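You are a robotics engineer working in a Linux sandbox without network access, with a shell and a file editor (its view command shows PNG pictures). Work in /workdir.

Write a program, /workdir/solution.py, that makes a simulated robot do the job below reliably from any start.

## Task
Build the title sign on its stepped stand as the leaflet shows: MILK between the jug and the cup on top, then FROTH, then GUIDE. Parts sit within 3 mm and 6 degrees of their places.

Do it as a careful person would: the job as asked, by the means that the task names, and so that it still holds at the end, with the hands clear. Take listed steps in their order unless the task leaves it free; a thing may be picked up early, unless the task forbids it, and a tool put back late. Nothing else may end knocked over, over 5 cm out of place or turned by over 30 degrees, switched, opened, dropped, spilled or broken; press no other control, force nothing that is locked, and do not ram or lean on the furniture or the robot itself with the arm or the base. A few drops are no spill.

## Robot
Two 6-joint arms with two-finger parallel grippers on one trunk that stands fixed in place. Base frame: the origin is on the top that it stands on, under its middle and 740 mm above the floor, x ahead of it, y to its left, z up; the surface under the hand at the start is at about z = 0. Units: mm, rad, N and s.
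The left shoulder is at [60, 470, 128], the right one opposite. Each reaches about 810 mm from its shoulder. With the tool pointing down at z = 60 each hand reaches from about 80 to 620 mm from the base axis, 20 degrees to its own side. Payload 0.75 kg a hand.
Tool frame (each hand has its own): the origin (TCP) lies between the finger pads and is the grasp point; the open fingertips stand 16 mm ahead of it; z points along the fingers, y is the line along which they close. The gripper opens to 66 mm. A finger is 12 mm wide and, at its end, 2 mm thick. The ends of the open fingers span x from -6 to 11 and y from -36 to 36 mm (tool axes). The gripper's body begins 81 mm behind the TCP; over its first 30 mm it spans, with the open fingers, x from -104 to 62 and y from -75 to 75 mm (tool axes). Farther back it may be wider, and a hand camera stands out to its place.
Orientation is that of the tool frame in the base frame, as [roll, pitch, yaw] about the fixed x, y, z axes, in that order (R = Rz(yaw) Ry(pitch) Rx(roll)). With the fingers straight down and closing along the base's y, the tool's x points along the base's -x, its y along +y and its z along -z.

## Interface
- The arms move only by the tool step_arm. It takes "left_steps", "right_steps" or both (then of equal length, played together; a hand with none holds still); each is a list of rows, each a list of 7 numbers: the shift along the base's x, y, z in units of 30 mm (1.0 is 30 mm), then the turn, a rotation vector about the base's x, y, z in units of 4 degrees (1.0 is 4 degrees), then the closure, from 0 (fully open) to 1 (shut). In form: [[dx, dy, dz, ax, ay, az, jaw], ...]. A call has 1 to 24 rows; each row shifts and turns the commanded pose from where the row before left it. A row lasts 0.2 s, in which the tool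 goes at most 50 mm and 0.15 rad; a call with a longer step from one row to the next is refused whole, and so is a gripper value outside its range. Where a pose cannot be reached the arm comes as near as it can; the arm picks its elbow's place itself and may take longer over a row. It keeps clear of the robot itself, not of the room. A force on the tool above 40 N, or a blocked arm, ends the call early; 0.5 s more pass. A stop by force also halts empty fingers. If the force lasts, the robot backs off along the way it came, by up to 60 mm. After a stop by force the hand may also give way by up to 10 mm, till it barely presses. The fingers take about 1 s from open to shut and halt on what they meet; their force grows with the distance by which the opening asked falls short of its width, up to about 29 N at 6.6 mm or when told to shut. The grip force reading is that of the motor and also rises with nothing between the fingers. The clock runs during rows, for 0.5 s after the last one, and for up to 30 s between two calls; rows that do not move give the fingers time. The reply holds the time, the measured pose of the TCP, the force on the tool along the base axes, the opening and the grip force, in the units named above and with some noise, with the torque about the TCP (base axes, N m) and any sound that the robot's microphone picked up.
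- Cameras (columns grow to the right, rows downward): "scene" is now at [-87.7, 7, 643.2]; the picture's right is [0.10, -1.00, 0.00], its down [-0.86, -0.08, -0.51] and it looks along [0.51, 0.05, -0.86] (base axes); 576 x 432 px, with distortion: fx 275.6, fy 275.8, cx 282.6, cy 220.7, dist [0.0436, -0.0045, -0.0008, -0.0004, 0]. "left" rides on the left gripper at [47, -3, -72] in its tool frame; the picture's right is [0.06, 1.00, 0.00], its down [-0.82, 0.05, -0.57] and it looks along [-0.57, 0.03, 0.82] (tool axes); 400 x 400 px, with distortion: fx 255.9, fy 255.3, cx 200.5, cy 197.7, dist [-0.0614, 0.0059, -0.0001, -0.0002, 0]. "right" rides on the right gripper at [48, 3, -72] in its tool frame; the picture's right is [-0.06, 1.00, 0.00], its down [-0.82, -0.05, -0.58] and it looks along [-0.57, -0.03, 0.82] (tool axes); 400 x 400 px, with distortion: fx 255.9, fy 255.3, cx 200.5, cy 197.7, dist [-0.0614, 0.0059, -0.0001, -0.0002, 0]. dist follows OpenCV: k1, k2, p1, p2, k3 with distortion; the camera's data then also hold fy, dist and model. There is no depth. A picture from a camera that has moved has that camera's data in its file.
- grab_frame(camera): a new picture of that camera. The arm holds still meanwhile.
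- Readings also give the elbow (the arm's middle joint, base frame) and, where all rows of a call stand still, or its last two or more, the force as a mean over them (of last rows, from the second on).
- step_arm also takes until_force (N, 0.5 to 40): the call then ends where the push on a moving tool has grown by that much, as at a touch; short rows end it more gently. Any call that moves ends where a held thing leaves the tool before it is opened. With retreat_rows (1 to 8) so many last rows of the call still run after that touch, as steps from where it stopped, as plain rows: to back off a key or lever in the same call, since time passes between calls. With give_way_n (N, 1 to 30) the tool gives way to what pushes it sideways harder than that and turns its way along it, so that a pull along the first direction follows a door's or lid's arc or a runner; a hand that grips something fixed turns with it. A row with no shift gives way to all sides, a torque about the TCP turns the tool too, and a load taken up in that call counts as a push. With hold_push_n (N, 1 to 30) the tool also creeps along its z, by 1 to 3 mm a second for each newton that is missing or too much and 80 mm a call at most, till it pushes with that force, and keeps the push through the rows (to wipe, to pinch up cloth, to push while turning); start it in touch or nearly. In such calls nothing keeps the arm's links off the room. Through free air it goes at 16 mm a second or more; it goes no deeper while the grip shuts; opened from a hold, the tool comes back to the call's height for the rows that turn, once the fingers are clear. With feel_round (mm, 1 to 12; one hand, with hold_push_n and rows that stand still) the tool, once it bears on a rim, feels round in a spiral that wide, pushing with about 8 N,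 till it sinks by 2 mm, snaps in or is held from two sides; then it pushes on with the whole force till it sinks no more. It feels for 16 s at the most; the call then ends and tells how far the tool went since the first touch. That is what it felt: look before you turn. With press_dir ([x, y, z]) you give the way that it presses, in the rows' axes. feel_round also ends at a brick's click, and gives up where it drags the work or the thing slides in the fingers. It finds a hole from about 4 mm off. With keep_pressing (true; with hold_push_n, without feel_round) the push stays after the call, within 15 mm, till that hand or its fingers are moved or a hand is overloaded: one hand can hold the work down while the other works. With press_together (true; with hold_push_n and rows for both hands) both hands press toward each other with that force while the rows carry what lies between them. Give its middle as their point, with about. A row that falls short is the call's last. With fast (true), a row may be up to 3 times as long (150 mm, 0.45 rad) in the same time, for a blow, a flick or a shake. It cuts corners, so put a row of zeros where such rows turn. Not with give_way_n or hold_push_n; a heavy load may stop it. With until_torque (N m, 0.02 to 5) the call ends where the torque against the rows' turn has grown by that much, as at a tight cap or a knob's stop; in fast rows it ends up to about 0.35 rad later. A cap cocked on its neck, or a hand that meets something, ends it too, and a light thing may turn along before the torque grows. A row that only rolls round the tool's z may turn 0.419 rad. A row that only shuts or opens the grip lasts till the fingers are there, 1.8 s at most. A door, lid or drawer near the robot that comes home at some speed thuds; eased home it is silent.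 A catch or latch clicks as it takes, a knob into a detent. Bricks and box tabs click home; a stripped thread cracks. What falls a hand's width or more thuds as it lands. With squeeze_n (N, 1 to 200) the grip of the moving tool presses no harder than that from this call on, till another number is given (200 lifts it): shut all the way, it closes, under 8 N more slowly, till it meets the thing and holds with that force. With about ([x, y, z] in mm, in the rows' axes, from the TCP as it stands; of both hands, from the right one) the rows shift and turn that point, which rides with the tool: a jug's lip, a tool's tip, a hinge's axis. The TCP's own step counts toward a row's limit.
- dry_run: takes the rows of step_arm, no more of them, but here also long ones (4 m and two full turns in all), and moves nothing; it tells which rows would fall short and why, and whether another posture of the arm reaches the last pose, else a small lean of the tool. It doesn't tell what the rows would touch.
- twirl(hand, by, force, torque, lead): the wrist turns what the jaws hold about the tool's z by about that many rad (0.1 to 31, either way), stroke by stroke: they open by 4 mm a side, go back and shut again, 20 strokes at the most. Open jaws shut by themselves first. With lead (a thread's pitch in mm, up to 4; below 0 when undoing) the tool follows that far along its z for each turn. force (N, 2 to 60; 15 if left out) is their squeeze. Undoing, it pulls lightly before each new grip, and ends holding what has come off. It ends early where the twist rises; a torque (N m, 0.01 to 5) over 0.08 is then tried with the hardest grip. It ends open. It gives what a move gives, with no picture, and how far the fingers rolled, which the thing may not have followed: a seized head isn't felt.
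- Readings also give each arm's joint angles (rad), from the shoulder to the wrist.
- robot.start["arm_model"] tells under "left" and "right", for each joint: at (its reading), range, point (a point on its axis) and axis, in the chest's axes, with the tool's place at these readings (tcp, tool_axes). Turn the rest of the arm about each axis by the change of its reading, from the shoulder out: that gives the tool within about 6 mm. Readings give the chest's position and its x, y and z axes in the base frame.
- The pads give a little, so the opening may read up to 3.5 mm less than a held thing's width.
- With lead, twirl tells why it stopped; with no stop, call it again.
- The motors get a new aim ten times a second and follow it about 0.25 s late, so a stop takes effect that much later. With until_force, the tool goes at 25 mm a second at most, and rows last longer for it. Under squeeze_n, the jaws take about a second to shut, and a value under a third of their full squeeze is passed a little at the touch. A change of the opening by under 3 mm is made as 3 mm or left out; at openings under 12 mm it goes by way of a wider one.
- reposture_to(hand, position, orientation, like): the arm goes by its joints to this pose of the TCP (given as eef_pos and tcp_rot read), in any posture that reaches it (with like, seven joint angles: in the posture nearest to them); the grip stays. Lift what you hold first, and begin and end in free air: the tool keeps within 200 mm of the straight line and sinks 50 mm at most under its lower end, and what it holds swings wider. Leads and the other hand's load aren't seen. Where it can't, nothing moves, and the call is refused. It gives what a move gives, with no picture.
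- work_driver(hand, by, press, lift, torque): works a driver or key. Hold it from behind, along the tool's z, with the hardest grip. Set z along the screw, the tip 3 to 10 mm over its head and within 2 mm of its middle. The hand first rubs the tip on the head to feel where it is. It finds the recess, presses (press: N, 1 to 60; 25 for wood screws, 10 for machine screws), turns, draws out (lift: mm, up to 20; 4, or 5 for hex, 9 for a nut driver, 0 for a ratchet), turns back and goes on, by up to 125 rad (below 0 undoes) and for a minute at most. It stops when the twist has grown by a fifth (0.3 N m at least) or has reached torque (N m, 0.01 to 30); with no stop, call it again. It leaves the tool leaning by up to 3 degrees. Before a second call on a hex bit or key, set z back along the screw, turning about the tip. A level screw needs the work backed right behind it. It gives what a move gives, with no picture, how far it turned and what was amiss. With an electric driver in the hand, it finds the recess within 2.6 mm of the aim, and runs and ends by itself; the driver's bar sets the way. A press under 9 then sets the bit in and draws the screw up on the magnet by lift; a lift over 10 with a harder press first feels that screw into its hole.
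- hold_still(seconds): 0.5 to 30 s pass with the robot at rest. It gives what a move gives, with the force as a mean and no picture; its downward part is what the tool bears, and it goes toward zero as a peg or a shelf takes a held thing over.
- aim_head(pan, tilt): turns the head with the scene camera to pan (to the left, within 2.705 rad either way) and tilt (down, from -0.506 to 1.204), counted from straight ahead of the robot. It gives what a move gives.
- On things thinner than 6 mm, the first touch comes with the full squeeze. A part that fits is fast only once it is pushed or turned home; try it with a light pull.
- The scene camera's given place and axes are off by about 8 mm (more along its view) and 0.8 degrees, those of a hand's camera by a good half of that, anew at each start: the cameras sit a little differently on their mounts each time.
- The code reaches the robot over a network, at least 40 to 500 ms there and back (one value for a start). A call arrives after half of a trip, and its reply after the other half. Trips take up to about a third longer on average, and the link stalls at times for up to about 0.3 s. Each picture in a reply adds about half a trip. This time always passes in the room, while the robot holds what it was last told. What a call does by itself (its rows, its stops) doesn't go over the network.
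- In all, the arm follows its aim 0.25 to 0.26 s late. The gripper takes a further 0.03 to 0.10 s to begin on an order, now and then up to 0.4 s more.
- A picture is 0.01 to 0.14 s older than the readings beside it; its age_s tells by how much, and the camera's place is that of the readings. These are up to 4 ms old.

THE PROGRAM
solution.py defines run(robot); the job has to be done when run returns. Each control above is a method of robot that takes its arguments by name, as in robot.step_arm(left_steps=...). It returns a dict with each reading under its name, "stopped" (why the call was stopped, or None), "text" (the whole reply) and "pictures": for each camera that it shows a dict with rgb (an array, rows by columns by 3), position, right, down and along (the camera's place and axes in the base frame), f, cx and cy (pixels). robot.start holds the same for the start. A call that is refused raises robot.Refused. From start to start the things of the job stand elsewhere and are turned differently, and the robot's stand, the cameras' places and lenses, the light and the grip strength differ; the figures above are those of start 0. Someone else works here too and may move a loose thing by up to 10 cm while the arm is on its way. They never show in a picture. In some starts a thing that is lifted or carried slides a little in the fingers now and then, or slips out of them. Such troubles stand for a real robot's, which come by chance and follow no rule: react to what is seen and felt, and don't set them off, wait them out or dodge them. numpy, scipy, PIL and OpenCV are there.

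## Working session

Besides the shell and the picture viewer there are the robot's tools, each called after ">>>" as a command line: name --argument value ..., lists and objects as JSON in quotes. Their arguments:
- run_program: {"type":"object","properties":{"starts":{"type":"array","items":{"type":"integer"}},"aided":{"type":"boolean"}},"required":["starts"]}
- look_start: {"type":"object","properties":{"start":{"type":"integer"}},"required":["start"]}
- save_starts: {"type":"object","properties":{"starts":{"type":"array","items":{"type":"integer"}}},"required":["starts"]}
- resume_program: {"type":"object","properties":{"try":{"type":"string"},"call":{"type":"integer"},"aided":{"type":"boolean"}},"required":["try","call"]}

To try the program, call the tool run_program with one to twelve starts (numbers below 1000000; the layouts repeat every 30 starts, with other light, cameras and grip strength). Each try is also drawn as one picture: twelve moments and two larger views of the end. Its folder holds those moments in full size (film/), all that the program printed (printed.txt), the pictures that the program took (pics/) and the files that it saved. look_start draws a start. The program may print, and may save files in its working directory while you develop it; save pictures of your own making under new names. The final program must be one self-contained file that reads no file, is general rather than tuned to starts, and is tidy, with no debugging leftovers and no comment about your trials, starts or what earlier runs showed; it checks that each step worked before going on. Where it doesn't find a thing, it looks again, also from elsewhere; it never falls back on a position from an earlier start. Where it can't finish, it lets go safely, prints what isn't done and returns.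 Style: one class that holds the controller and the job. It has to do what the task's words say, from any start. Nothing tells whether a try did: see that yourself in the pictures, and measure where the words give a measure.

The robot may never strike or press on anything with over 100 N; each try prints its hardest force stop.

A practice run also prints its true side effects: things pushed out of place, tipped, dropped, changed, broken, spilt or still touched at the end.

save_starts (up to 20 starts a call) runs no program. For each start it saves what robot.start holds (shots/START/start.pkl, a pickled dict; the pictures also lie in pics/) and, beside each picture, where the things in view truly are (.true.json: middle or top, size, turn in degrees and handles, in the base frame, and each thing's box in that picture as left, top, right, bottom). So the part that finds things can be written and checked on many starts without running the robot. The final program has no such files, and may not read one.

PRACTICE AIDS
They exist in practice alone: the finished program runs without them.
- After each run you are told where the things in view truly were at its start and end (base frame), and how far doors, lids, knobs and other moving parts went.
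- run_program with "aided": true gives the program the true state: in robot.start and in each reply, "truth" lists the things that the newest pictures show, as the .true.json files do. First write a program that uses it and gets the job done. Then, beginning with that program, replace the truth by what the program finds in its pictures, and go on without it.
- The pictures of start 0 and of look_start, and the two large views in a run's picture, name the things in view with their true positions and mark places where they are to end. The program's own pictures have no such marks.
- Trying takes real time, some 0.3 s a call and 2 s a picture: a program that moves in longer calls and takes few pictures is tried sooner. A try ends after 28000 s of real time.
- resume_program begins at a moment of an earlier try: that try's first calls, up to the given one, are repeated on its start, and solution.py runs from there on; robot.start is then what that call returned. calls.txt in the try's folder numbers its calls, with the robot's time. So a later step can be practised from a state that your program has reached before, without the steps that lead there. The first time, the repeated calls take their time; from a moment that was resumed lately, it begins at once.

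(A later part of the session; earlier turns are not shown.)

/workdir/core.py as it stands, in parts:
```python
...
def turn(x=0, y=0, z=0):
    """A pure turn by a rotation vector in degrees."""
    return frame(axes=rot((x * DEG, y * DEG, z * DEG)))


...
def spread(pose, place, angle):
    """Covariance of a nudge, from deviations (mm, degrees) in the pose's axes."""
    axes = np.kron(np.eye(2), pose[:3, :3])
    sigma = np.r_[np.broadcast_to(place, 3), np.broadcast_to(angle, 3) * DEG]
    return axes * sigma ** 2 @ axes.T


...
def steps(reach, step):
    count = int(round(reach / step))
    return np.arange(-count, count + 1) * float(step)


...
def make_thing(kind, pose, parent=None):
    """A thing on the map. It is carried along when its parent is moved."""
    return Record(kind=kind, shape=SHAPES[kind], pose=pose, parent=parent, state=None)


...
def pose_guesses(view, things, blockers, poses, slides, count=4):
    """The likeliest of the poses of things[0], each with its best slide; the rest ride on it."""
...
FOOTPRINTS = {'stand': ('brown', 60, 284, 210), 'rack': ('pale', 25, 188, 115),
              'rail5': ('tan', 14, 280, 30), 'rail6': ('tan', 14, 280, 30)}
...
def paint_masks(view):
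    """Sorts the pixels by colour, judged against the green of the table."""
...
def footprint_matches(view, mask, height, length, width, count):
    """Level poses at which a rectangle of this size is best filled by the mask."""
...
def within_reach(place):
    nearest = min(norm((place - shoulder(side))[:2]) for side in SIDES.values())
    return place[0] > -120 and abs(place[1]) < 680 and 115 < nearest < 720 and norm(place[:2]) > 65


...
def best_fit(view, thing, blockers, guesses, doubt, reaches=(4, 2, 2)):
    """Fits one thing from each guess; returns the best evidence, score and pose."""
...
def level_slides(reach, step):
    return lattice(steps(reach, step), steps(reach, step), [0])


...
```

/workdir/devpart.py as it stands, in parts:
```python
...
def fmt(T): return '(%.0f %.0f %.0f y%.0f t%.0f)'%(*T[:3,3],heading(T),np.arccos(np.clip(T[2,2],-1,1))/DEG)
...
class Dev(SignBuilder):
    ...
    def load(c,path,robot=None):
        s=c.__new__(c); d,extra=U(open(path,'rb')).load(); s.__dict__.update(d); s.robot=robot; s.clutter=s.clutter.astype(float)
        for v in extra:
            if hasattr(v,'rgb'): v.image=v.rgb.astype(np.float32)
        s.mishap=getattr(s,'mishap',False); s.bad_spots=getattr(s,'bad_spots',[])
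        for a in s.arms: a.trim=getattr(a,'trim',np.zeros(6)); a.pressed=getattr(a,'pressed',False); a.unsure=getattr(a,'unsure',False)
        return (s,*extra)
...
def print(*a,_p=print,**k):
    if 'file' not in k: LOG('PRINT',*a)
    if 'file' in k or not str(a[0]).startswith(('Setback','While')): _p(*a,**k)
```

```bash
cd /workdir && cat src/j_handle.py src/k_job.py; cat devpart.py main_full.py main_inject.py
```

```text
    # ------------------------------------------------------------ handling

    def check(self, arm, thing):
        if not self.confirm(self.look(arm), thing):
            raise Setback('the %s is not where it was' % thing.kind)

    def lose(self, part, place):
        """Takes a part off the map, to be looked for near this place first."""
        self.take_off_map(part)
        self.mishap = True
        place = landing(place + 30 * UP, place * (1, 1, 0), self.things)
        self.hints += [Record(paint=paint, place=place, merit=2.0)
                       for paint, kinds in PAINTED.items() if part.kind in kinds]

    def offset(self, arm, pose):
        """The held part's pose, seen from the given one."""
        return inv(pose) @ self.tool(arm) @ arm.hold

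    def draw_back(self, arm, way):
        """Moves the hand out: straight as far as the arm reaches, then up with a lean."""
        poses = [frame(distance * way) @ self.tool(arm) for distance in (15, 30, 45)]
        poses = [pose for pose in poses if self.joints(arm, pose) is not None]
        if poses:
            self.glide(arm, poses)
        self.rise(arm, 45 - 15 * len(poses))

    def take(self, arm, part, grip):
        """Grips a part and lifts it clear."""
        def aim(distance):
            return frame(distance * approach(grip, part.pose)) @ part.pose @ grip.entry

        arm.grip, arm.opening = grip, grip.width + grip.play
        self.travel(arm, aim(45))
        for distance in (22, 18):
            if not self.confirm(self.look(arm), part):
                self.lose(part, middle(part))
                raise Setback('the %s is not where it was' % part.kind)
            self.settle(arm, aim(distance), 2, tries=2)
        if norm(self.settle(arm, aim(0), 1.2)) > 5:
            raise Setback('the fingers did not get down around the %s' % part.kind)
        self.set_jaws(arm, 0)
        if arm.width < THICK - 4 or abs(arm.width + 0.8 - grip.width) > 2.5 and not grip.rough:
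            self.set_jaws(arm, grip.width + grip.play)
            self.loosen(part, 3, 5)
            raise Setback('the fingers did not close on the %s' % part.kind)
        ideal = inv(grip.pose)
        arm.held, arm.hold = part, nudge(ideal, gap(inv(self.tool(arm)) @ part.pose, ideal) * (1, 0, 1, 0, 1, 0))
        if part.parent is not None:
            self.loosen(list(ancestry(part))[-1], 1, 0.5)
        self.take_off_map(part)
        arm.pressed, arm.unsure = False, grip.rough
        self.draw_back(arm, UP)
        self.look(arm)

    def release(self, arm, pose, doubt, parent=None):
        """Lets go of the part at this pose and draws back; returns a view of it."""
        part, arm.held = arm.held, None
        self.put_on_map(part, pose, *doubt, parent)
        self.set_jaws(arm, min(arm.width + 1 + OPEN_TO_LEAVE, FULL_OPENING))
        self.draw_back(arm, approach(arm.grip, pose))
        self.set_jaws(arm, max(50, arm.opening))
        if arm.unsure:
            self.lose(part, middle(part))
        return self.look(arm)

    def set_down(self, arm, pose):
        """Lowers the held part till it rests on the table, and lets go."""
        def aim(height):
            return shift(z=height) @ pose @ inv(arm.hold)

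        def miss():
            return gap(self.tool(arm) @ arm.hold, pose)

        part = arm.held
        self.bad_spots.append(pose[:2, 3])
        self.travel(arm, aim(35))
        self.look(arm)
        self.settle(arm, aim(20 if arm.unsure else 8), 2, arm.hold[:3, 3], 3)
        for height in (10, 3, -4, -10) if arm.unsure else (-6, -10):
            self.glide(arm, [aim(height)], 3, False)
            if miss()[2] > height + 3:
                break
        if miss()[2] > 5 and not arm.unsure:
            arm.unsure = True
            raise Setback('the %s does not come down on the table' % part.kind)
        view = self.release(arm, nudge(pose, miss() * (1, 1, 0, 0, 0, 1)), (2, 2))
        if not arm.unsure and not self.confirm(view, part):
            self.lose(part, middle(part))
            raise Setback('the %s did not stay as it was put down' % part.kind)
        self.bad_spots.pop()

    def put_aside(self):
        """Frees the hand of what it holds, on a bare spot of the table."""
        arm = self.holder
        if arm is None:
            return
        part, grip = arm.held, self.present_grip()
        as_held = frame(axes=(self.tool(arm) @ arm.hold)[:3, :3])
        as_held = shift(z=-apply(as_held, part.shape.points)[:, 2].min()) @ as_held
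        for rests in (rests_of(part), [as_held]):
            spots = self.free_spots(part, rests)[:900]
            costs = [cost + self.resting_cost(arm, grip, part, pose) for cost, pose in spots]
            if min(costs, default=np.inf) < np.inf:
                return self.set_down(arm, spots[np.argmin(costs)][1])
            arm.unsure = True
        raise Setback('no room to put the %s down' % part.kind)

    def bring_out(self, part):
        """Moves a piece that is hard to get at, or lies awry, to the open table."""
        choices = product(self.arms, grips_for(part.kind) + rough_grips(part), [part], [part.pose])
        ways = self.ways(self.resting_cost, choices, None)[:40]
        if not ways:
            raise Setback('the %s cannot be reached' % part.kind)
        way = ways[7 * self.failures[part.kind] % len(ways)]
        self.failures[part.kind] += 1
        self.take(way.arm, part, way.grip)
        self.put_aside()

    def come_over(self, arm, aim, support):
        """Brings the held part over its support, looking first from above the whole stand."""
        lowest = apply(aim() @ arm.hold, arm.held.shape.low)[2]
        top = max(apply(thing.pose, thing.shape.high)[2] for thing in self.family(self.stand))
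        joints = self.joints(arm, aim())
        high = None if joints is None else self.raised(arm, joints, top + 15 - lowest)
        if high is not None and top > lowest:
            self.travel(arm, self.tool(arm, high))
            self.check(arm, self.stand)
        self.travel(arm, aim())
        self.check(arm, support)

    def insert_piece(self, arm, seat):
        """Dips a corner of the tab into the slot, slides it into the slot's corner and rights it."""
        rail, facing = self.placed[seat[0], None], arm.grip.facing

        def aim(x, y, height, tip=5):
            return (self.seat_poses(seat)[0] @ shift(facing * x, -y, height + TAB) @ tipped(facing, tip)
                    @ inv(arm.hold))

        def standing_out():
            return self.offset(arm, self.seat_poses(seat)[0])[2, 3]

        self.come_over(arm, lambda: aim(-1.5, -1.5, 22), rail)
        for attempt in range(4):
            self.glide(arm, [aim(-1.5, -1.5, 5)])
            self.check(arm, rail)
            self.settle(arm, aim(-1.5, -1.5, 4), 0.8, apply(arm.hold, (0, 0, -TAB)))
            self.glide(arm, [aim(-1.5, -1.5, -3), aim(2.5, 2.5, -4), aim(2, 2, -8, 3)], 3, False)
            for radius in (2, 4):
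                if standing_out() > TAB - 3:
                    self.glide(arm, [aim(x, y, -6, 3) for x, y in circle(radius)], 3, False)
            if standing_out() <= TAB - 3:
                self.glide(arm, [aim(0, 0, -TAB - 2, 0)], 3, False)
                if standing_out() > 1:
                    self.glide(arm, [aim(x, y, -TAB - 5, 0) for x, y in circle(1.5) + [(0, 0)]], 3, False)
                self.absorb(self.snap(arm))
                aside = norm(self.offset(arm, self.seat_poses(seat)[0])[:2, 3])
                if standing_out() < (5 if attempt else 2.5) and aside < 5:
                    return self.release(arm, self.seat_poses(seat)[0], IN_SLOT, rail)
            self.glide(arm, [shift(z=TAB + 6 - standing_out()) @ self.tool(arm)], 6)
        raise Setback('the %s does not go into its slot' % arm.held.kind)

    def seat_rail(self, arm, seat, goal):
        """Lowers the rail on to its pegs and rubs it round till both holes have dropped over them."""
        stand, way_round = self.stand, turn(z=180 * (goal[:3, 0] @ self.stand.pose[:3, 0] < 0))

        def aim(x, y, height, yaw=0.0, roll=4):
            return (self.seat_poses(seat)[0] @ shift(x, y, height) @ turn(x=roll * (seat[0] > 0), z=yaw)
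                    @ way_round @ inv(arm.hold))

        def heights():
            return apply(self.offset(arm, self.seat_poses(seat)[0]), [(-PEG_X, 0, 0), (PEG_X, 0, 0)])[:, 2]

        self.come_over(arm, lambda: aim(0, 0, 36), stand)
        for _ in range(4):
            self.glide(arm, [aim(0, 0, 19)])
            self.check(arm, stand)
            self.settle(arm, aim(0, 0, 18), 0.8, arm.hold[:3, 3])
            self.glide(arm, [aim(0, 0, 5)], 3, False)
            for radius in (1.5, 3, 4.5, 3, 1.5):
                if heights().mean() < 2.5:
                    break
                depth = heights().mean() - 7
                self.glide(arm, [aim(x, y, depth, 0.4 * (-1) ** i) for i, (x, y) in enumerate(circle(radius))],
                           3, False)
            self.glide(arm, [aim(0, 0, max(heights().mean() - 6, -3), roll=3)], 3, False)
            self.look(arm)
            if heights().max() < 6.5:
                return self.release(arm, self.seat_poses(seat)[0] @ way_round, ON_PEGS, stand)
            self.glide(arm, [shift(z=19 - heights().min()) @ self.tool(arm)], 6)
            self.look(arm)
        raise Setback('the rail does not go over its pegs')

    def judge(self, seat, views):
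        """The pose of a placed part that the views support best, its seat being given the benefit."""
        part = self.placed[seat]
        others = [thing for thing in self.things if thing is not part]
        copy, rail = make_thing(part.kind, part.pose), is_rail(part)
        goal = min(self.seat_poses(seat), key=lambda pose: apart(pose, part.pose)[1])

        def support(pose):
            results = [best_fit(view, copy, others, [pose], spread(pose, 1, 0.4 if rail else 2)) for view in views]
            return Record(pose=pose, evidence=sum(result[0] for result in results if np.isfinite(result[0])),
                          score=max(result[1] for result in results), seated=pose is goal)

        best = support(goal)
        best.evidence += 10 + 0.2 * abs(best.evidence)
        for view, height in product(views, (0, 4, 8, 12)):
            _, score, pose = best_fit(view, copy, others, [shift(z=height) @ goal],
                                      spread(goal, 2, (2, 1, 1) if rail else 3))
            if score > SEEN and norm(gap(pose, goal) / np.repeat((3, 6 * DEG), 3)) > 1:
                best = max(best, support(pose), key=lambda result: result.evidence)
        return best

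    # ------------------------------------------------------------ the job

    @property
    def holder(self):
        return next((arm for arm in self.arms if arm.held), None)

    def spare(self, seat):
        """The parts that could fill a seat; one that lies on the stand has to go first."""
        parts = [part for part in self.all_of(kind_for(seat)) if not among(part, self.placed.values())]
        return [part for part in parts if clearance(apply(part.pose, part.shape.points), [self.stand]) < 3] or parts

    def survey(self):
        self.head_survey()
        for arm in self.arms:
            self.calibrate(arm)
        self.find_pieces()

    def clear_round_stand(self):
        """Moves the loose pieces that the finished rows would hem in."""
        self.put_aside()
        for part in self.all_of(*GLYPHS):
            if part.parent is None and clearance(middle(part)[None], [self.stand]) < 50:
                self.bring_out(part)

    def fill(self, seat, patient):
        """Brings a part to a seat, by way of the table if the grip has to change.

        While patient, it leaves a piece that is hemmed in till others are out of the way.
        """
        kind = kind_for(seat)
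        for _ in range(5):
            if self.holder and (self.holder.unsure or self.holder.held.kind != kind):
                self.put_aside()
            if not self.holder and not self.spare(seat):
                self.find_rails() if seat[1] is None else self.find_pieces()
                if not self.spare(seat):
                    raise Setback('the %s cannot be found' % kind)
            move = self.plan(seat)
            if move is None:
                if self.holder:
                    self.put_aside()
                elif seat[1] is None or patient and not self.mishap:
                    return
                else:
                    self.bring_out(self.spare(seat)[0])
                continue
            arm, part, grip = move.start.arm, move.start.part, move.start.grip
            attempt = [(seat, arm.name, grip.facing), (seat, arm.name, id(grip.entry))]
            self.failures.update(attempt)
            if not arm.held:
                self.take(arm, part, grip)
            if move.final:
                view = self.seat_rail(arm, seat, move.goal) if seat[1] is None else self.insert_piece(arm, seat)
                self.placed[seat] = part
                return self.accept(seat, [view])
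            self.set_down(arm, move.goal)
            self.failures.subtract(attempt)
        raise Setback('no good grip on the %s' % kind)

    def accept(self, seat, views):
        """Keeps a part as placed only if the views show it in its seat."""
        part = self.placed[seat]
        verdict = self.judge(seat, views)
        if verdict.score < SEEN:
            self.lose(part, middle(part))
            raise Setback('the %s is not to be seen in its place' % part.kind)
        if not verdict.seated:
            del self.placed[seat]
            self.put_on_map(part, verdict.pose, (1, 1, 1), (1, 1, 1), part.parent)
            raise Setback('the %s does not sit right' % part.kind)

    def recover(self):
        """Draws the hands up and looks the table over again."""
        for arm in self.arms:
            self.rise(arm, 0 if arm.parked else 40)
        if self.holder:
            self.head_survey()
            self.holder.pressed = True
            self.look(self.holder)
        else:
            self.find_rails() if self.mishap else self.head_survey()

    def persist(self, step, *arguments, tries=6):
        """Runs a step, and again after each setback; tells whether it got done."""
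        for attempt in range(tries):
            try:
                if attempt:
                    self.recover()
                step(*arguments)
                return True
            except (Setback, self.robot.Refused) as setback:
                print('Setback:', setback)
        return False

    def review(self):
        """Looks at the sign from the front with both hands; a piece that isn't right counts as not placed."""
        self.head_survey()
        views = []
        for arm, x in product(self.arms, (70, 0)):
            views.append(self.look_at(apply(self.stand.pose, (-x * arm.side, 0, 95)), 210,
                                      heading(self.stand.pose) + 90 - 20 * arm.side, 42, [arm]))
        for seat in [seat for seat in self.placed if seat[1] is not None]:
            try:
                self.accept(seat, views)
            except Setback as setback:
                print('Setback:', setback)

    def build(self):
        if self.persist(self.survey):
            self.persist(self.clear_round_stand, tries=3)
            for round_ in range(3):
                before = len(self.placed)
                for seat in SEATS:
                    if seat not in self.placed and (seat[1] is None or (seat[0], None) in self.placed):
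                        self.persist(self.fill, seat, round_ == 0)
                progress = len(self.placed) > before
                self.persist(self.put_aside, tries=3)
                self.persist(self.review, tries=2)
                if len(self.placed) == len(SEATS) or round_ and not progress:
                    break
        self.persist(self.park, *self.arms, tries=3)
        undone = [kind_for(seat) for seat in SEATS if seat not in self.placed]
        print('Not in place: ' + ', '.join(undone) if undone else 'The sign is built.')

# ======================= development only
import os, json, pickle, time, io, sys, traceback
np.set_printoptions(precision=2,suppress=True,linewidth=220)
def draw(view,things,scale=2,blockers=None):
    im=cv2.resize(view.rgb[:,:,::-1].copy(),None,fx=scale,fy=scale,interpolation=cv2.INTER_CUBIC)
    if things:
        e=visible_edges(view,things,blockers or things)
        for p,o in zip(e.pixels,e.owner):
            cv2.circle(im,tuple(int(x) for x in np.round(((p+.5)*scale-.5)*4)),3,(255,0,255) if things[o].parent is view else (0,0,255),-1,cv2.LINE_AA,2)
    return np.ascontiguousarray(im[::-1,::-1]) if view.size[0]==400 else im
def grid(ims,cols,out='/workdir/tmp/a.png'):
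    ims=list(ims)
    while len(ims)%cols: ims.append(ims[0]*0)
    cv2.imwrite(out,np.vstack([np.hstack(ims[i:i+cols]) for i in range(0,len(ims),cols)]))
_gf=grips_for
def grips_for(k):
    gs=_gf(k)
    if not hasattr(gs[0],'key'):
        for i,g in enumerate(gs): g.key=(k,i)
    return gs
class P(pickle.Pickler):
    def persistent_id(s,o):
        if type(o) is Record:
            for k,v in SHAPES.items():
                if v is o: return ('shape',k)
            if hasattr(o,'facing'):
                if hasattr(o,'key') and o is grips_for(o.key[0])[o.key[1]]: return ('grip',)+o.key
class U(pickle.Unpickler):
    def persistent_load(s,p): return SHAPES[p[1]] if p[0]=='shape' else grips_for(p[1])[min(p[2],len(grips_for(p[1]))-1)]
def fmt(T): return '(%.0f %.0f %.0f y%.0f t%.0f)'%(*T[:3,3],heading(T),np.arccos(np.clip(T[2,2],-1,1))/DEG)
def g6(a,b): g=gap(inv(b)@a,np.eye(4)); return np.r_[g[:3],g[3:]/DEG].round(1)
class Link:
    def __init__(s,robot): s.r=robot; s.start=robot.start; s.Refused=robot.Refused; s.calls=0; s.time=0
    def __getattr__(s,name):
        def call(**k):
            s.calls+=1; r=getattr(s.r,name)(**k); s.time=r.get('time',s.time)
            if r.get('stopped'): LOG('STOP call',s.calls,r['stopped'][:150])
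            return r
        return call
def LOG(*a):
    with open('log.txt','a') as f: print(*a,file=f)
class Dev(SignBuilder):
    n=0; pending=None
    def dump(s,name,*extra):
        d={k:v for k,v in s.__dict__.items() if k not in('robot','pending')}; d['clutter']=s.clutter.astype(np.uint16)
        keep=[(v,v.image,v.edge_maps) for v in list(extra)+[a.held.parent for a in s.arms if a.held and a.held.parent] if hasattr(v,'image')]
        for v,_,_ in keep: v.image=v.edge_maps=None
        with open(name+'.pkl','wb') as f: P(f).dump((d,extra))
        for v,a,b in keep: v.image=a; v.edge_maps=b
    @classmethod
    def load(c,path,robot=None):
        s=c.__new__(c); d,extra=U(open(path,'rb')).load(); s.__dict__.update(d); s.robot=robot; s.clutter=s.clutter.astype(float)
        for v in extra:
            if hasattr(v,'rgb'): v.image=v.rgb.astype(np.float32)
        s.mishap=getattr(s,'mishap',False); s.bad_spots=getattr(s,'bad_spots',[])
        for a in s.arms: a.trim=getattr(a,'trim',np.zeros(6)); a.pressed=getattr(a,'pressed',False); a.unsure=getattr(a,'unsure',False)
        return (s,*extra)
    def save(s,view,name=''):
        im=draw(view,s.things+view.riders); cv2.putText(im,'%d %s'%(view.n,name),(5,24),0,.8,(0,255,255),2)
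        cv2.imwrite('d%03d.jpg'%view.n,im,[1,85])
    def snap(s,arm):
        v=super().snap(arm); v.n=s.n; s.n+=1; s.dump('v%03d'%v.n,v); return v
    def absorb(s,v):
        first=not hasattr(v,'p0')
        if not hasattr(v,'n'): v.n=s.n; s.n+=1; s.dump('v%03d'%v.n,v)
        if first: v.p0=v.pose
        super().absorb(v); th=s.showing(v); name=[f.name for f in traceback.extract_stack() if f.name not in('absorb','look','look_at','head_view')][-1]
        if th:
            sc,c=agreement(v,th,s.things+v.riders)
            if first or v.arm: LOG('  view',v.n,v.arm.name[0] if v.arm else 'h',name,'c%d t%.0f'%(s.robot.calls,s.robot.time),'sc %.2f'%(sc@c/c.sum()),g6(v.pose,v.p0),'low:',*['%s %.2f/%d'%(t.kind,a,b) for t,a,b in zip(th,sc,c) if a<.5 and b>25])
        v.name=name; s.save(v,name)
    def track_held(s,v):
        h=v.arm.hold; sc=super().track_held(v); LOG('     held %.2f'%sc,g6(v.arm.hold,h)); s.save(v,getattr(v,'name','')); return sc
    def confirm(s,v,t):
        F=s.family(s.stand) if among(s.stand,ancestry(t)) and t.kind not in GLYPHS else [t]; a=s.score(v,*F); r=super().confirm(v,t); LOG('     confirm',t.kind,'%.2f -> %.2f'%(a,s.score(v,*F)),'own %.2f'%s.score(v,t)); s.save(v,'confirm '+t.kind); return r
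    def identify(s,v,g):
        r=super().identify(v,g); LOG('     identify',*['%s %.0f %.2f %s%s;'%(m.kind,m.evidence,m.score,fmt(m.pose),'F'*m.free) for m in r[:3]]); return r
    def inspect(s,lead):
        LOG(' inspect',lead.paint,lead.place.round(),'%.1f'%lead.merit); return super().inspect(lead)
    def put_on_map(s,t,pose,*a,**k):
        if t.state is None: LOG('     + %s %s'%(t.kind,fmt(pose)))
        return super().put_on_map(t,pose,*a,**k)
    def o6(s,arm,pose): g=gap(s.offset(arm,pose),np.eye(4)); return np.r_[g[:3],g[3:]/DEG].round(1)
    goal=seat=None
    def plan(s,seat):
        t0=time.process_time(); s.dump('plan%03d'%s.n); m=super().plan(seat); s.seat=seat
        if m is None: return LOG('PRINT Setback: noplan',kind_for(seat))
        g=m.start.grip
        LOG('PLAN c%d t%.0f'%(s.robot.calls,s.robot.time),seat,kind_for(seat),m.start.arm.name,'final' if m.final else 'spot '+fmt(m.goal),'cost %.1f f%d lean %.0f at'%(m.cost,g.facing,np.arccos(-g.entry[2,2])/DEG),apply(g.pose,FINGERTIP).round(),'cpu %.1f'%(time.process_time()-t0)); s.seat=seat; return m
    def settle(s,arm,pose,*a,**k):
        c=s.robot.calls; m=super().settle(arm,pose,*a,**k); LOG('     settle',m.round(1),s.robot.calls-c); return m
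    def glide(s,arm,poses,pace=12.,free=True):
        super().glide(arm,poses,pace,free)
        if not free and arm.held:
            G=min(s.seat_poses(s.seat),key=lambda p:apart(p,s.tool(arm)@arm.hold)[1]) if s.goal is None else s.goal
            a=gap(inv(G)@poses[-1]@arm.hold,np.eye(4)); LOG('     press%d'%len(poses),a[:3].round(1),'->',s.o6(arm,G))
    def set_jaws(s,arm,o):
        super().set_jaws(arm,o)
        if o==0: LOG('     shut',arm.width)
    def set_down(s,arm,pose):
        s.goal=pose
        try: super().set_down(arm,pose)
        finally: s.goal=None
    def judge(s,seat,views):
        r=super().judge(seat,views); G=min(s.seat_poses(seat),key=lambda p:apart(p,r.pose)[1])
        if len(views)==1 or not r.seated or r.score<.6: LOG('     misfit',kind_for(seat),'%.2f'%r.score,g6(r.pose,G),not r.seated)
        return r
    def take(s,arm,part,g):
        LOG('     take',part.kind,arm.name,fmt(part.pose),'w%.0f cost %.1f'%(g.width,g.cost),'ROUGH'*g.rough); return super().take(arm,part,g)
def print(*a,_p=print,**k):
    if 'file' not in k: LOG('PRINT',*a)
    if 'file' in k or not str(a[0]).startswith(('Setback','While')): _p(*a,**k)
def run(robot):
    s=Dev(Link(robot))
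    try: s.build()
    except Exception: print(traceback.format_exc()[-900:])
    s.dump('end'); print('t',s.robot.time,'calls',s.robot.calls,'views',s.n,'cpu %.0f'%time.process_time())
START=int(os.getcwd().split('start')[-1]) if 'start' in os.getcwd() else 0
class Dropper(Dev):
    """opens the fingers at a random moment of a carry"""
    victim=None; carrying=False
    def send(s,arm,commands):
        if s.robot.time>2700: raise KeyboardInterrupt
        if s.victim and arm.held and len(commands)>2 and s.carrying:
            if s.victim[0]==0:
                k=max(1,int(len(commands)*s.victim[1])); s.victim=None; super().send(arm,commands[:k]); o=arm.opening; arm.opening=min(66,arm.width+12)
                s.robot.step_arm(**{arm.name+'_steps':s.rows(arm,[arm.command]*3)}); arm.opening=o; kind=arm.held.kind
                r=s.robot.hold_still(seconds=.5); T=r.get('truth',[]); T=T.get('things',[]) if isinstance(T,dict) else T
                LOG('PRINT Setback: INJECTED',kind,fmt(s.tool(arm)@arm.hold)); return super().send(arm,[arm.command])
            s.victim[0]-=1
        super().send(arm,commands)
    def set_jaws(s,arm,o):
        s.carrying=o==0; super().set_jaws(arm,o)
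    def fill(s,seat,patient):
        if seat in s.drops: s.victim=s.drops.pop(seat)
        return super().fill(seat,patient)
def run(robot):
    s=Dropper(Link(robot)); rs=np.random.RandomState(START); s.drops={}
    s.drops[SEATS[rs.randint(3)]]=[[1,rs.uniform(.75,1)],[2,rs.uniform(.2,.8)]][rs.randint(2)]
    for i in rs.choice(range(3,19),2,replace=False): s.drops[SEATS[i]]=[[0,rs.uniform(.6,1)],[0,1],[1,rs.uniform(.1,1)],[2,rs.uniform(.2,1)]][rs.randint(4)]
    try: s.build()
    except BaseException: print(traceback.format_exc()[-500:])
    s.dump('end'); print('t',s.robot.time,'calls',s.robot.calls,'views',s.n,'cpu %.0f'%time.process_time())
```

```bash
cd /workdir && cat harness.py | head -40; cat t53.py; head -30 runs/022_start61/log.txt | cut -c1-200; ls runs/022_start61 | head -20
```

```text
from core import *
import core
exec(open('/workdir/devpart.py').read())
core.grips_for=grips_for
import glob,types
def kind_of(name):
    if name.startswith('letter'): return name[-1].upper()
    for k,v in (('jug','jug'),('cup picture','cup'),('five-slot','rail5'),('six-slot','rail6'),('sign stand','stand'),('rack','rack')):
        if k in name: return v
def truth_things(items):
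    out=[]
    for t in items:
        k=kind_of(t['name'])
        if not k or t['size'][0] not in(34,280,284,188): continue
        c=np.array(t['centre']); R=turn(z=t['yaw'])@turn(x=t['tilt'] if t['tilt']>60 else 0)
        if k in GLYPHS: P=frame(c)@R@shift(z=(11-t['size'][2]/2))
        else: P=level(c[0],c[1],t['foot_top_z'][0],t['yaw'])
        out.append((k,P))
    return out
def seed(n):
    st=pickle.load(open('/workdir/shots/%d/start.pkl'%n,'rb')); s=Dev(types.SimpleNamespace(start=st,calls=0,time=0,dry_run=lambda **k:{'text':''})); seen=[]
    for f in glob.glob('/workdir/shots/%d/pics/*.true.json'%n):
        d=json.load(open(f))
        for k,P in truth_things(d['things']):
            if all(apart(P,Q)[0]>3 for _,Q in seen): seen.append((k,P))
    for names in ('DEFGHIIK','LMO_TU__'):
        k,P=next((k,P) for k,P in seen if k in names and k!='I' and len(k)==1)
        R=P@inv(shift(*RACK_SEATS[names.index(k)],20)); R[2,3]=0
        seen.append(('rack',R))
        for k,q in zip(names.replace('O_','OR' if not any(k=='R' for k,_ in seen) and n%3 else 'O_'),RACK_SEATS):
            if k!='_' and all(apart(R@shift(*q,20),Q)[0]>8 for _,Q in seen): seen.append((k,R@shift(*q,20)))
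    for k,P in seen: SignBuilder.put_on_map(s,make_thing(k,P),P,1,1)
    v=make_view(st['pictures']['scene']); sc,P=s.locate_leaflet(v); SignBuilder.put_on_map(s,make_thing('leaflet',P),P,1,1)
    return s,v
from harness import *
import sys
class T(SignBuilder):
    def locate(s,v,k):
        r=super().locate(v,k); s.out.append('%s %.2f'%(k[:2]+k[4:5]*('rail' in k),r[0])); return r
    def locate_leaflet(s,v):
        r=super().locate_leaflet(v); s.out.append('le %.2f'%r[0]); return r
for d in sorted(glob.glob('runs/'+sys.argv[1]+'/v000.pkl')):
    s,v=Dev.load(d)
    if v.size[0]==400: continue
    s.__class__=T; s.out=[]; s.absorb(v); s.update_fixtures(v)
    print(d[5:-9],*s.out,'| after', *['%.2f'%s.score(v,t) for t in s.things],flush=True)
     + stand (707 -198 -0 y-98 t0)
     + rail6 (293 -116 0 y-94 t0)
     + rail5 (113 -96 -0 y-102 t0)
     + rail5 (212 77 -0 y-90 t0)
  view 1 h head_survey c6 t21 sc 0.78 [ 3.8 -2.4  1.5 -0.1  0.1 -0.2] low:
  view 2 h head_survey c8 t29 sc 0.75 [ 2.3  0.   1.2  0.1 -0.1  0.1] low: stand 0.48/342
PRINT Setback: the leaflet is not in sight
  view 3 h head_survey c10 t38 sc 0.76 [ 0.1 -0.2  0.3 -0.  -0.   0. ] low:
  view 4 h head_survey c12 t45 sc 0.78 [ 0.6  0.  -0.1 -0.   0.   0. ] low:
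  view 5 h head_survey c14 t53 sc 0.81 [ 1.5 -0.4  0.2  0.  -0.1  0.1] low:
PRINT Setback: the leaflet is not in sight
  view 6 h head_survey c16 t62 sc 0.75 [ 0.2 -0.1  0.3 -0.  -0.  -0. ] low:
  view 7 h head_survey c18 t70 sc 0.78 [-1.  -0.5  0.7 -0.1  0.1 -0. ] low: stand 0.50/263
  view 8 h head_survey c20 t78 sc 0.76 [-0.3  0.3 -0.2  0.  -0.   0. ] low:
PRINT Setback: the leaflet is not in sight
  view 9 h head_survey c22 t86 sc 0.74 [-0.1  0.2 -0.2 -0.   0.   0. ] low: stand 0.47/247
  view 10 h head_survey c24 t94 sc 0.78 [ 0.2 -0.2  0.1 -0.   0.  -0. ] low:
  view 11 h head_survey c26 t101 sc 0.76 [ 0.  -0.1  0.4  0.  -0.   0. ] low: stand 0.49/341
PRINT Setback: the leaflet is not in sight
  view 12 h head_survey c28 t109 sc 0.76 [-0.1  0.1  0.   0.  -0.   0. ] low:
  view 13 h head_survey c30 t116 sc 0.79 [ 0.3  0.2 -0.2  0.  -0.  -0. ] low:
  view 14 h head_survey c32 t123 sc 0.81 [ 0.8 -0.2  0.3  0.  -0.1  0.1] low:
PRINT Setback: the leaflet is not in sight
  view 15 h head_survey c34 t132 sc 0.76 [ 0.2 -0.   0.1 -0.  -0.  -0. ] low:
     + leaflet (856 -194 -0 y-89 t0)
  view 16 h head_survey c36 t140 sc 0.66 [-0.5 -0.5  0.6 -0.1  0.1 -0. ] low: leaflet 0.20/218
  view 17 h head_survey c38 t148 sc 0.61 [-0.4  0.4 -0.2  0.   0.   0. ] low: leaflet 0.21/282
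  view 18 h head_survey c40 t155 sc 0.69 [-0.2  0.5 -0.4  0.   0.   0. ] low: leaflet 0.38/160
  view 19 h head_survey c42 t162 sc 0.66 [ 0.2 -0.1  0.  -0.   0.   0. ] low: leaflet 0.25/218
  view 20 h head_survey c44 t169 sc 0.64 [ 0.  -0.1  0.5  0.  -0.   0. ] low: leaflet 0.23/264
calls.txt
d000.jpg
d001.jpg
d002.jpg
d003.jpg
d004.jpg
d005.jpg
d006.jpg
d007.jpg
d008.jpg
d009.jpg
d010.jpg
d011.jpg
d012.jpg
d013.jpg
d014.jpg
d015.jpg
d016.jpg
d017.jpg
d018.jpg
```

```bash
cd /workdir && cat dd.py st.py; cat tmp/p1.py; ls runs | tail -30; df -h /workdir | tail -1
```

```text
"""dd.py cols size RUN:idx,idx ...  (prefix r = raw picture)"""
import sys,cv2,glob
from harness import *
sz=int(sys.argv[2]); ims=[]
for a in sys.argv[3:]:
    r,idx=a.split(':'); run=glob.glob('/workdir/runs/'+r)[0]
    for i in idx.split(','):
        if i[0]=='r':
            s,v=Dev.load(f'{run}/v{int(i[1:]):03d}.pkl'); im=draw(v,[])
        else: im=cv2.imread(f'{run}/d{int(i):03d}.jpg')
        ims.append(cv2.resize(im,(sz,sz),interpolation=cv2.INTER_AREA))
grid(ims,int(sys.argv[1]))
"""compact per-part summary of a run's log: st.py RUNGLOB [filter]"""
import sys,glob,re
for d in sorted(glob.glob('/workdir/runs/'+sys.argv[1])):
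    print('==',d.split('/')[-1]); cur=None; out=[]; view=0
    for l in open(d+'/log.txt'):
        w=l.split()
        if not w: continue
        if w[0]=='view': view=w[1]
        if w[0]=='PLAN':
            m=re.match(r'PLAN (c\d+) t\d+ \(.*?\) (\S+) (\S)\S+ (final|spot)(.*) cost (\S+) f(\S+) lean (\S+)',l)
            out.append('%s v%s %s %s%s f%s/%s:'%(m[1],view,m[2],m[3],'' if m[4]=='final' else ' SPOT',m[7],m[8]))
        elif not out: out.append('')
        elif w[0]=='confirm' and float(w[4])<.55: out[-1]+=' ?%s%s@%s'%(w[1][:2],w[4][1:],view)
        elif w[0]=='held' and float(w[1])<.55: out[-1]+=' ?held%s@%s'%(w[1][1:],view)
        elif w[0].startswith('press'): out[-1]+=' %s%.0f'%('' if w[0] in('press1','press3') else 'o',float(l.split('->')[1].replace('[',' ').replace(']',' ').split()[2]))
        elif w[0]=='misfit': out[-1]+=' =%s%s'%(w[2][1:],' OFF@'+view if w[-1]=='True' else '')
        elif w[0]=='PRINT': out[-1]+=' !'+' '.join(w[2:9])+'@'+str(view)
        elif w[0]=='STOP': out[-1]+=' STOP'+w[2]
    for o in out:
        if len(sys.argv)<3 or re.search(sys.argv[2],o): print(o[:230])
import re
def sub(f,a,b,n=1):
    p='/workdir/src/'+f; s=open(p).read(); assert s.count(a)>=1,(f,a); assert n==0 or s.count(a)==n,(f,a,s.count(a)); open(p,'w').write(s.replace(a,b))
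def between(f,a,b,new):
    p='/workdir/src/'+f; s=open(p).read(); i=s.index(a); j=s.index(b,i+1) if b else len(s); open(p,'w').write(s[:i]+new+s[j:])
020_start13
020_start3
020_start5
020_start6
020_start8
020_start9
021_start14
021_start15
021_start16
021_start17
021_start18
021_start19
021_start20
021_start21
021_start22
021_start25
021_start26
021_start5
022_start16
022_start17
022_start20
022_start29
022_start38
022_start40
022_start43
022_start5
022_start53
022_start54
022_start58
022_start61
/dev/vda        252G   20G   62G  25% /
```

```bash
cd /workdir && python - <<'E'
import cv2
cv2.imwrite('tmp/a.png',cv2.imread('runs/022_start61/d001.jpg'))
E
cat > t56.py <<'E'
from harness import *
import sys
for d in sorted(sum([glob.glob('runs/'+a+'/v000.pkl') for a in sys.argv[1:]],[])):
    s,v=Dev.load(d)
    if v.size[0]==400: continue
    paint,*size=FOOTPRINTS['stand']; mask=paint_masks(v)[paint]; out=[]
    doubt=spread(np.eye(4), (8, 8, 0.3), (0.05, 0.05, 3))
    for pose in footprint_matches(v,mask,*size,12):
        if not within_reach(pose[:3,3]): continue
        t=make_thing('stand',pose)
        g=pose_guesses(v,[t],[],[pose@turn(z=a) for a in steps(9,1.5)],level_slides(40,2.5),3)
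        e,sc,P=best_fit(v,t,[],g,doubt)
        out.append('%s %.2f e%.0f'%(fmt(P),sc,e))
    print(d[5:-9],*out,flush=True)
E
python t56.py '022*' '021*' '020*'
```

```text
020_start1001 (366 -24 -0 y-85 t0) 0.87 e152 (651 -139 -0 y-93 t0) 0.46 e18
020_start1021 (424 -77 -0 y-92 t0) 0.66 e68 (701 -128 0 y-92 t0) 0.47 e18
020_start1034 (319 0 0 y-87 t0) 0.51 e36 (619 -108 0 y-91 t0) 0.44 e11
020_start1035 (356 -85 -0 y-91 t0) 0.65 e77 (677 -229 -0 y-104 t0) 0.44 e13
020_start1036 (386 -98 0 y-90 t0) 0.84 e159 (738 -235 0 y-104 t0) 0.41 e6
020_start1037 (349 -23 -0 y-96 t0) 0.63 e68 (663 -152 0 y-105 t0) 0.41 e5
020_start13 (422 -89 -0 y-86 t0) 0.84 e138 (735 -225 -0 y-101 t0) 0.38 e-3
020_start3 (408 10 0 y-90 t0) 0.82 e136
020_start5 (414 -102 -0 y-95 t0) 0.72 e98 (706 -136 -0 y-99 t0) 0.37 e-5
020_start6 (427 12 -0 y-87 t0) 0.75 e102
020_start8 (430 -100 0 y-89 t0) 0.65 e81 (719 -201 -0 y-101 t0) 0.33 e-16
020_start9 (413 -59 0 y-91 t0) 0.84 e127 (728 -148 0 y-102 t0) 0.36 e-9
021_start14 (311 1 -0 y-86 t0) 0.70 e87 (614 -92 0 y-100 t0) 0.39 e-1
021_start15 (352 -75 -0 y-91 t0) 0.62 e77 (654 -223 0 y-96 t0) 0.42 e8
021_start16 (387 -96 -0 y-91 t0) 0.70 e91 (708 -225 -0 y-96 t0) 0.43 e10
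021_start17 (339 -36 -0 y-96 t0) 0.48 e30 (637 -162 0 y-96 t0) 0.37 e-6
021_start18 (396 -88 0 y-94 t0) 0.80 e121 (722 -226 -0 y-97 t0) 0.43 e10
021_start19 (414 -96 -0 y-89 t0) 0.67 e76 (685 -210 -0 y-95 t0) 0.39 e0
021_start20 (346 -112 -0 y-87 t0) 0.77 e117 (676 -277 0 y-105 t0) 0.43 e9
021_start21 (365 -133 -0 y-93 t0) 0.80 e149 (677 -267 -0 y-104 t0) 0.41 e6
021_start22 (354 -99 0 y-86 t0) 0.74 e121 (658 -234 0 y-91 t0) 0.43 e12
021_start25 (385 -70 -0 y-79 t0) 0.55 e52 (676 -193 -0 y-90 t0) 0.43 e11
021_start26 (404 -39 0 y-92 t0) 0.71 e109 (718 -163 0 y-97 t0) 0.43 e11
022_start16 (387 -95 -0 y-91 t0) 0.72 e97 (708 -224 -0 y-96 t0) 0.43 e10
022_start17 (339 -36 -0 y-96 t0) 0.48 e30 (636 -162 -0 y-96 t0) 0.38 e-3
022_start20 (346 -111 -0 y-87 t0) 0.77 e117 (676 -278 0 y-104 t0) 0.43 e11
022_start29 (375 12 0 y-116 t0) 0.85 e144
022_start38 (405 -97 -0 y-89 t0) 0.75 e93 (683 -140 -0 y-100 t0) 0.42 e6
022_start40 (314 20 -0 y-93 t0) 0.83 e146 (628 -80 -0 y-104 t0) 0.39 e-1
022_start43 (410 -90 -0 y-86 t0) 0.85 e134 (702 -202 0 y-94 t0) 0.41 e5
022_start5 (414 -102 -0 y-95 t0) 0.72 e99 (706 -136 -0 y-99 t0) 0.37 e-5
022_start53 (402 -83 -0 y-85 t0) 0.73 e117 (718 -224 0 y-96 t0) 0.40 e1
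022_start54 (265 51 0 y-94 t0) 0.70 e86 (565 -59 -0 y-99 t0) 0.40 e1 (549 148 -0 y-91 t0) 0.43 e10
022_start58 (436 4 0 y-92 t0) 0.83 e110
022_start61 (426 -100 0 y174 t0) 0.20 e-44 (707 -198 -0 y-98 t0) 0.39 e-1 (490 -253 -0 y-179 t0) 0.23 e-40
```

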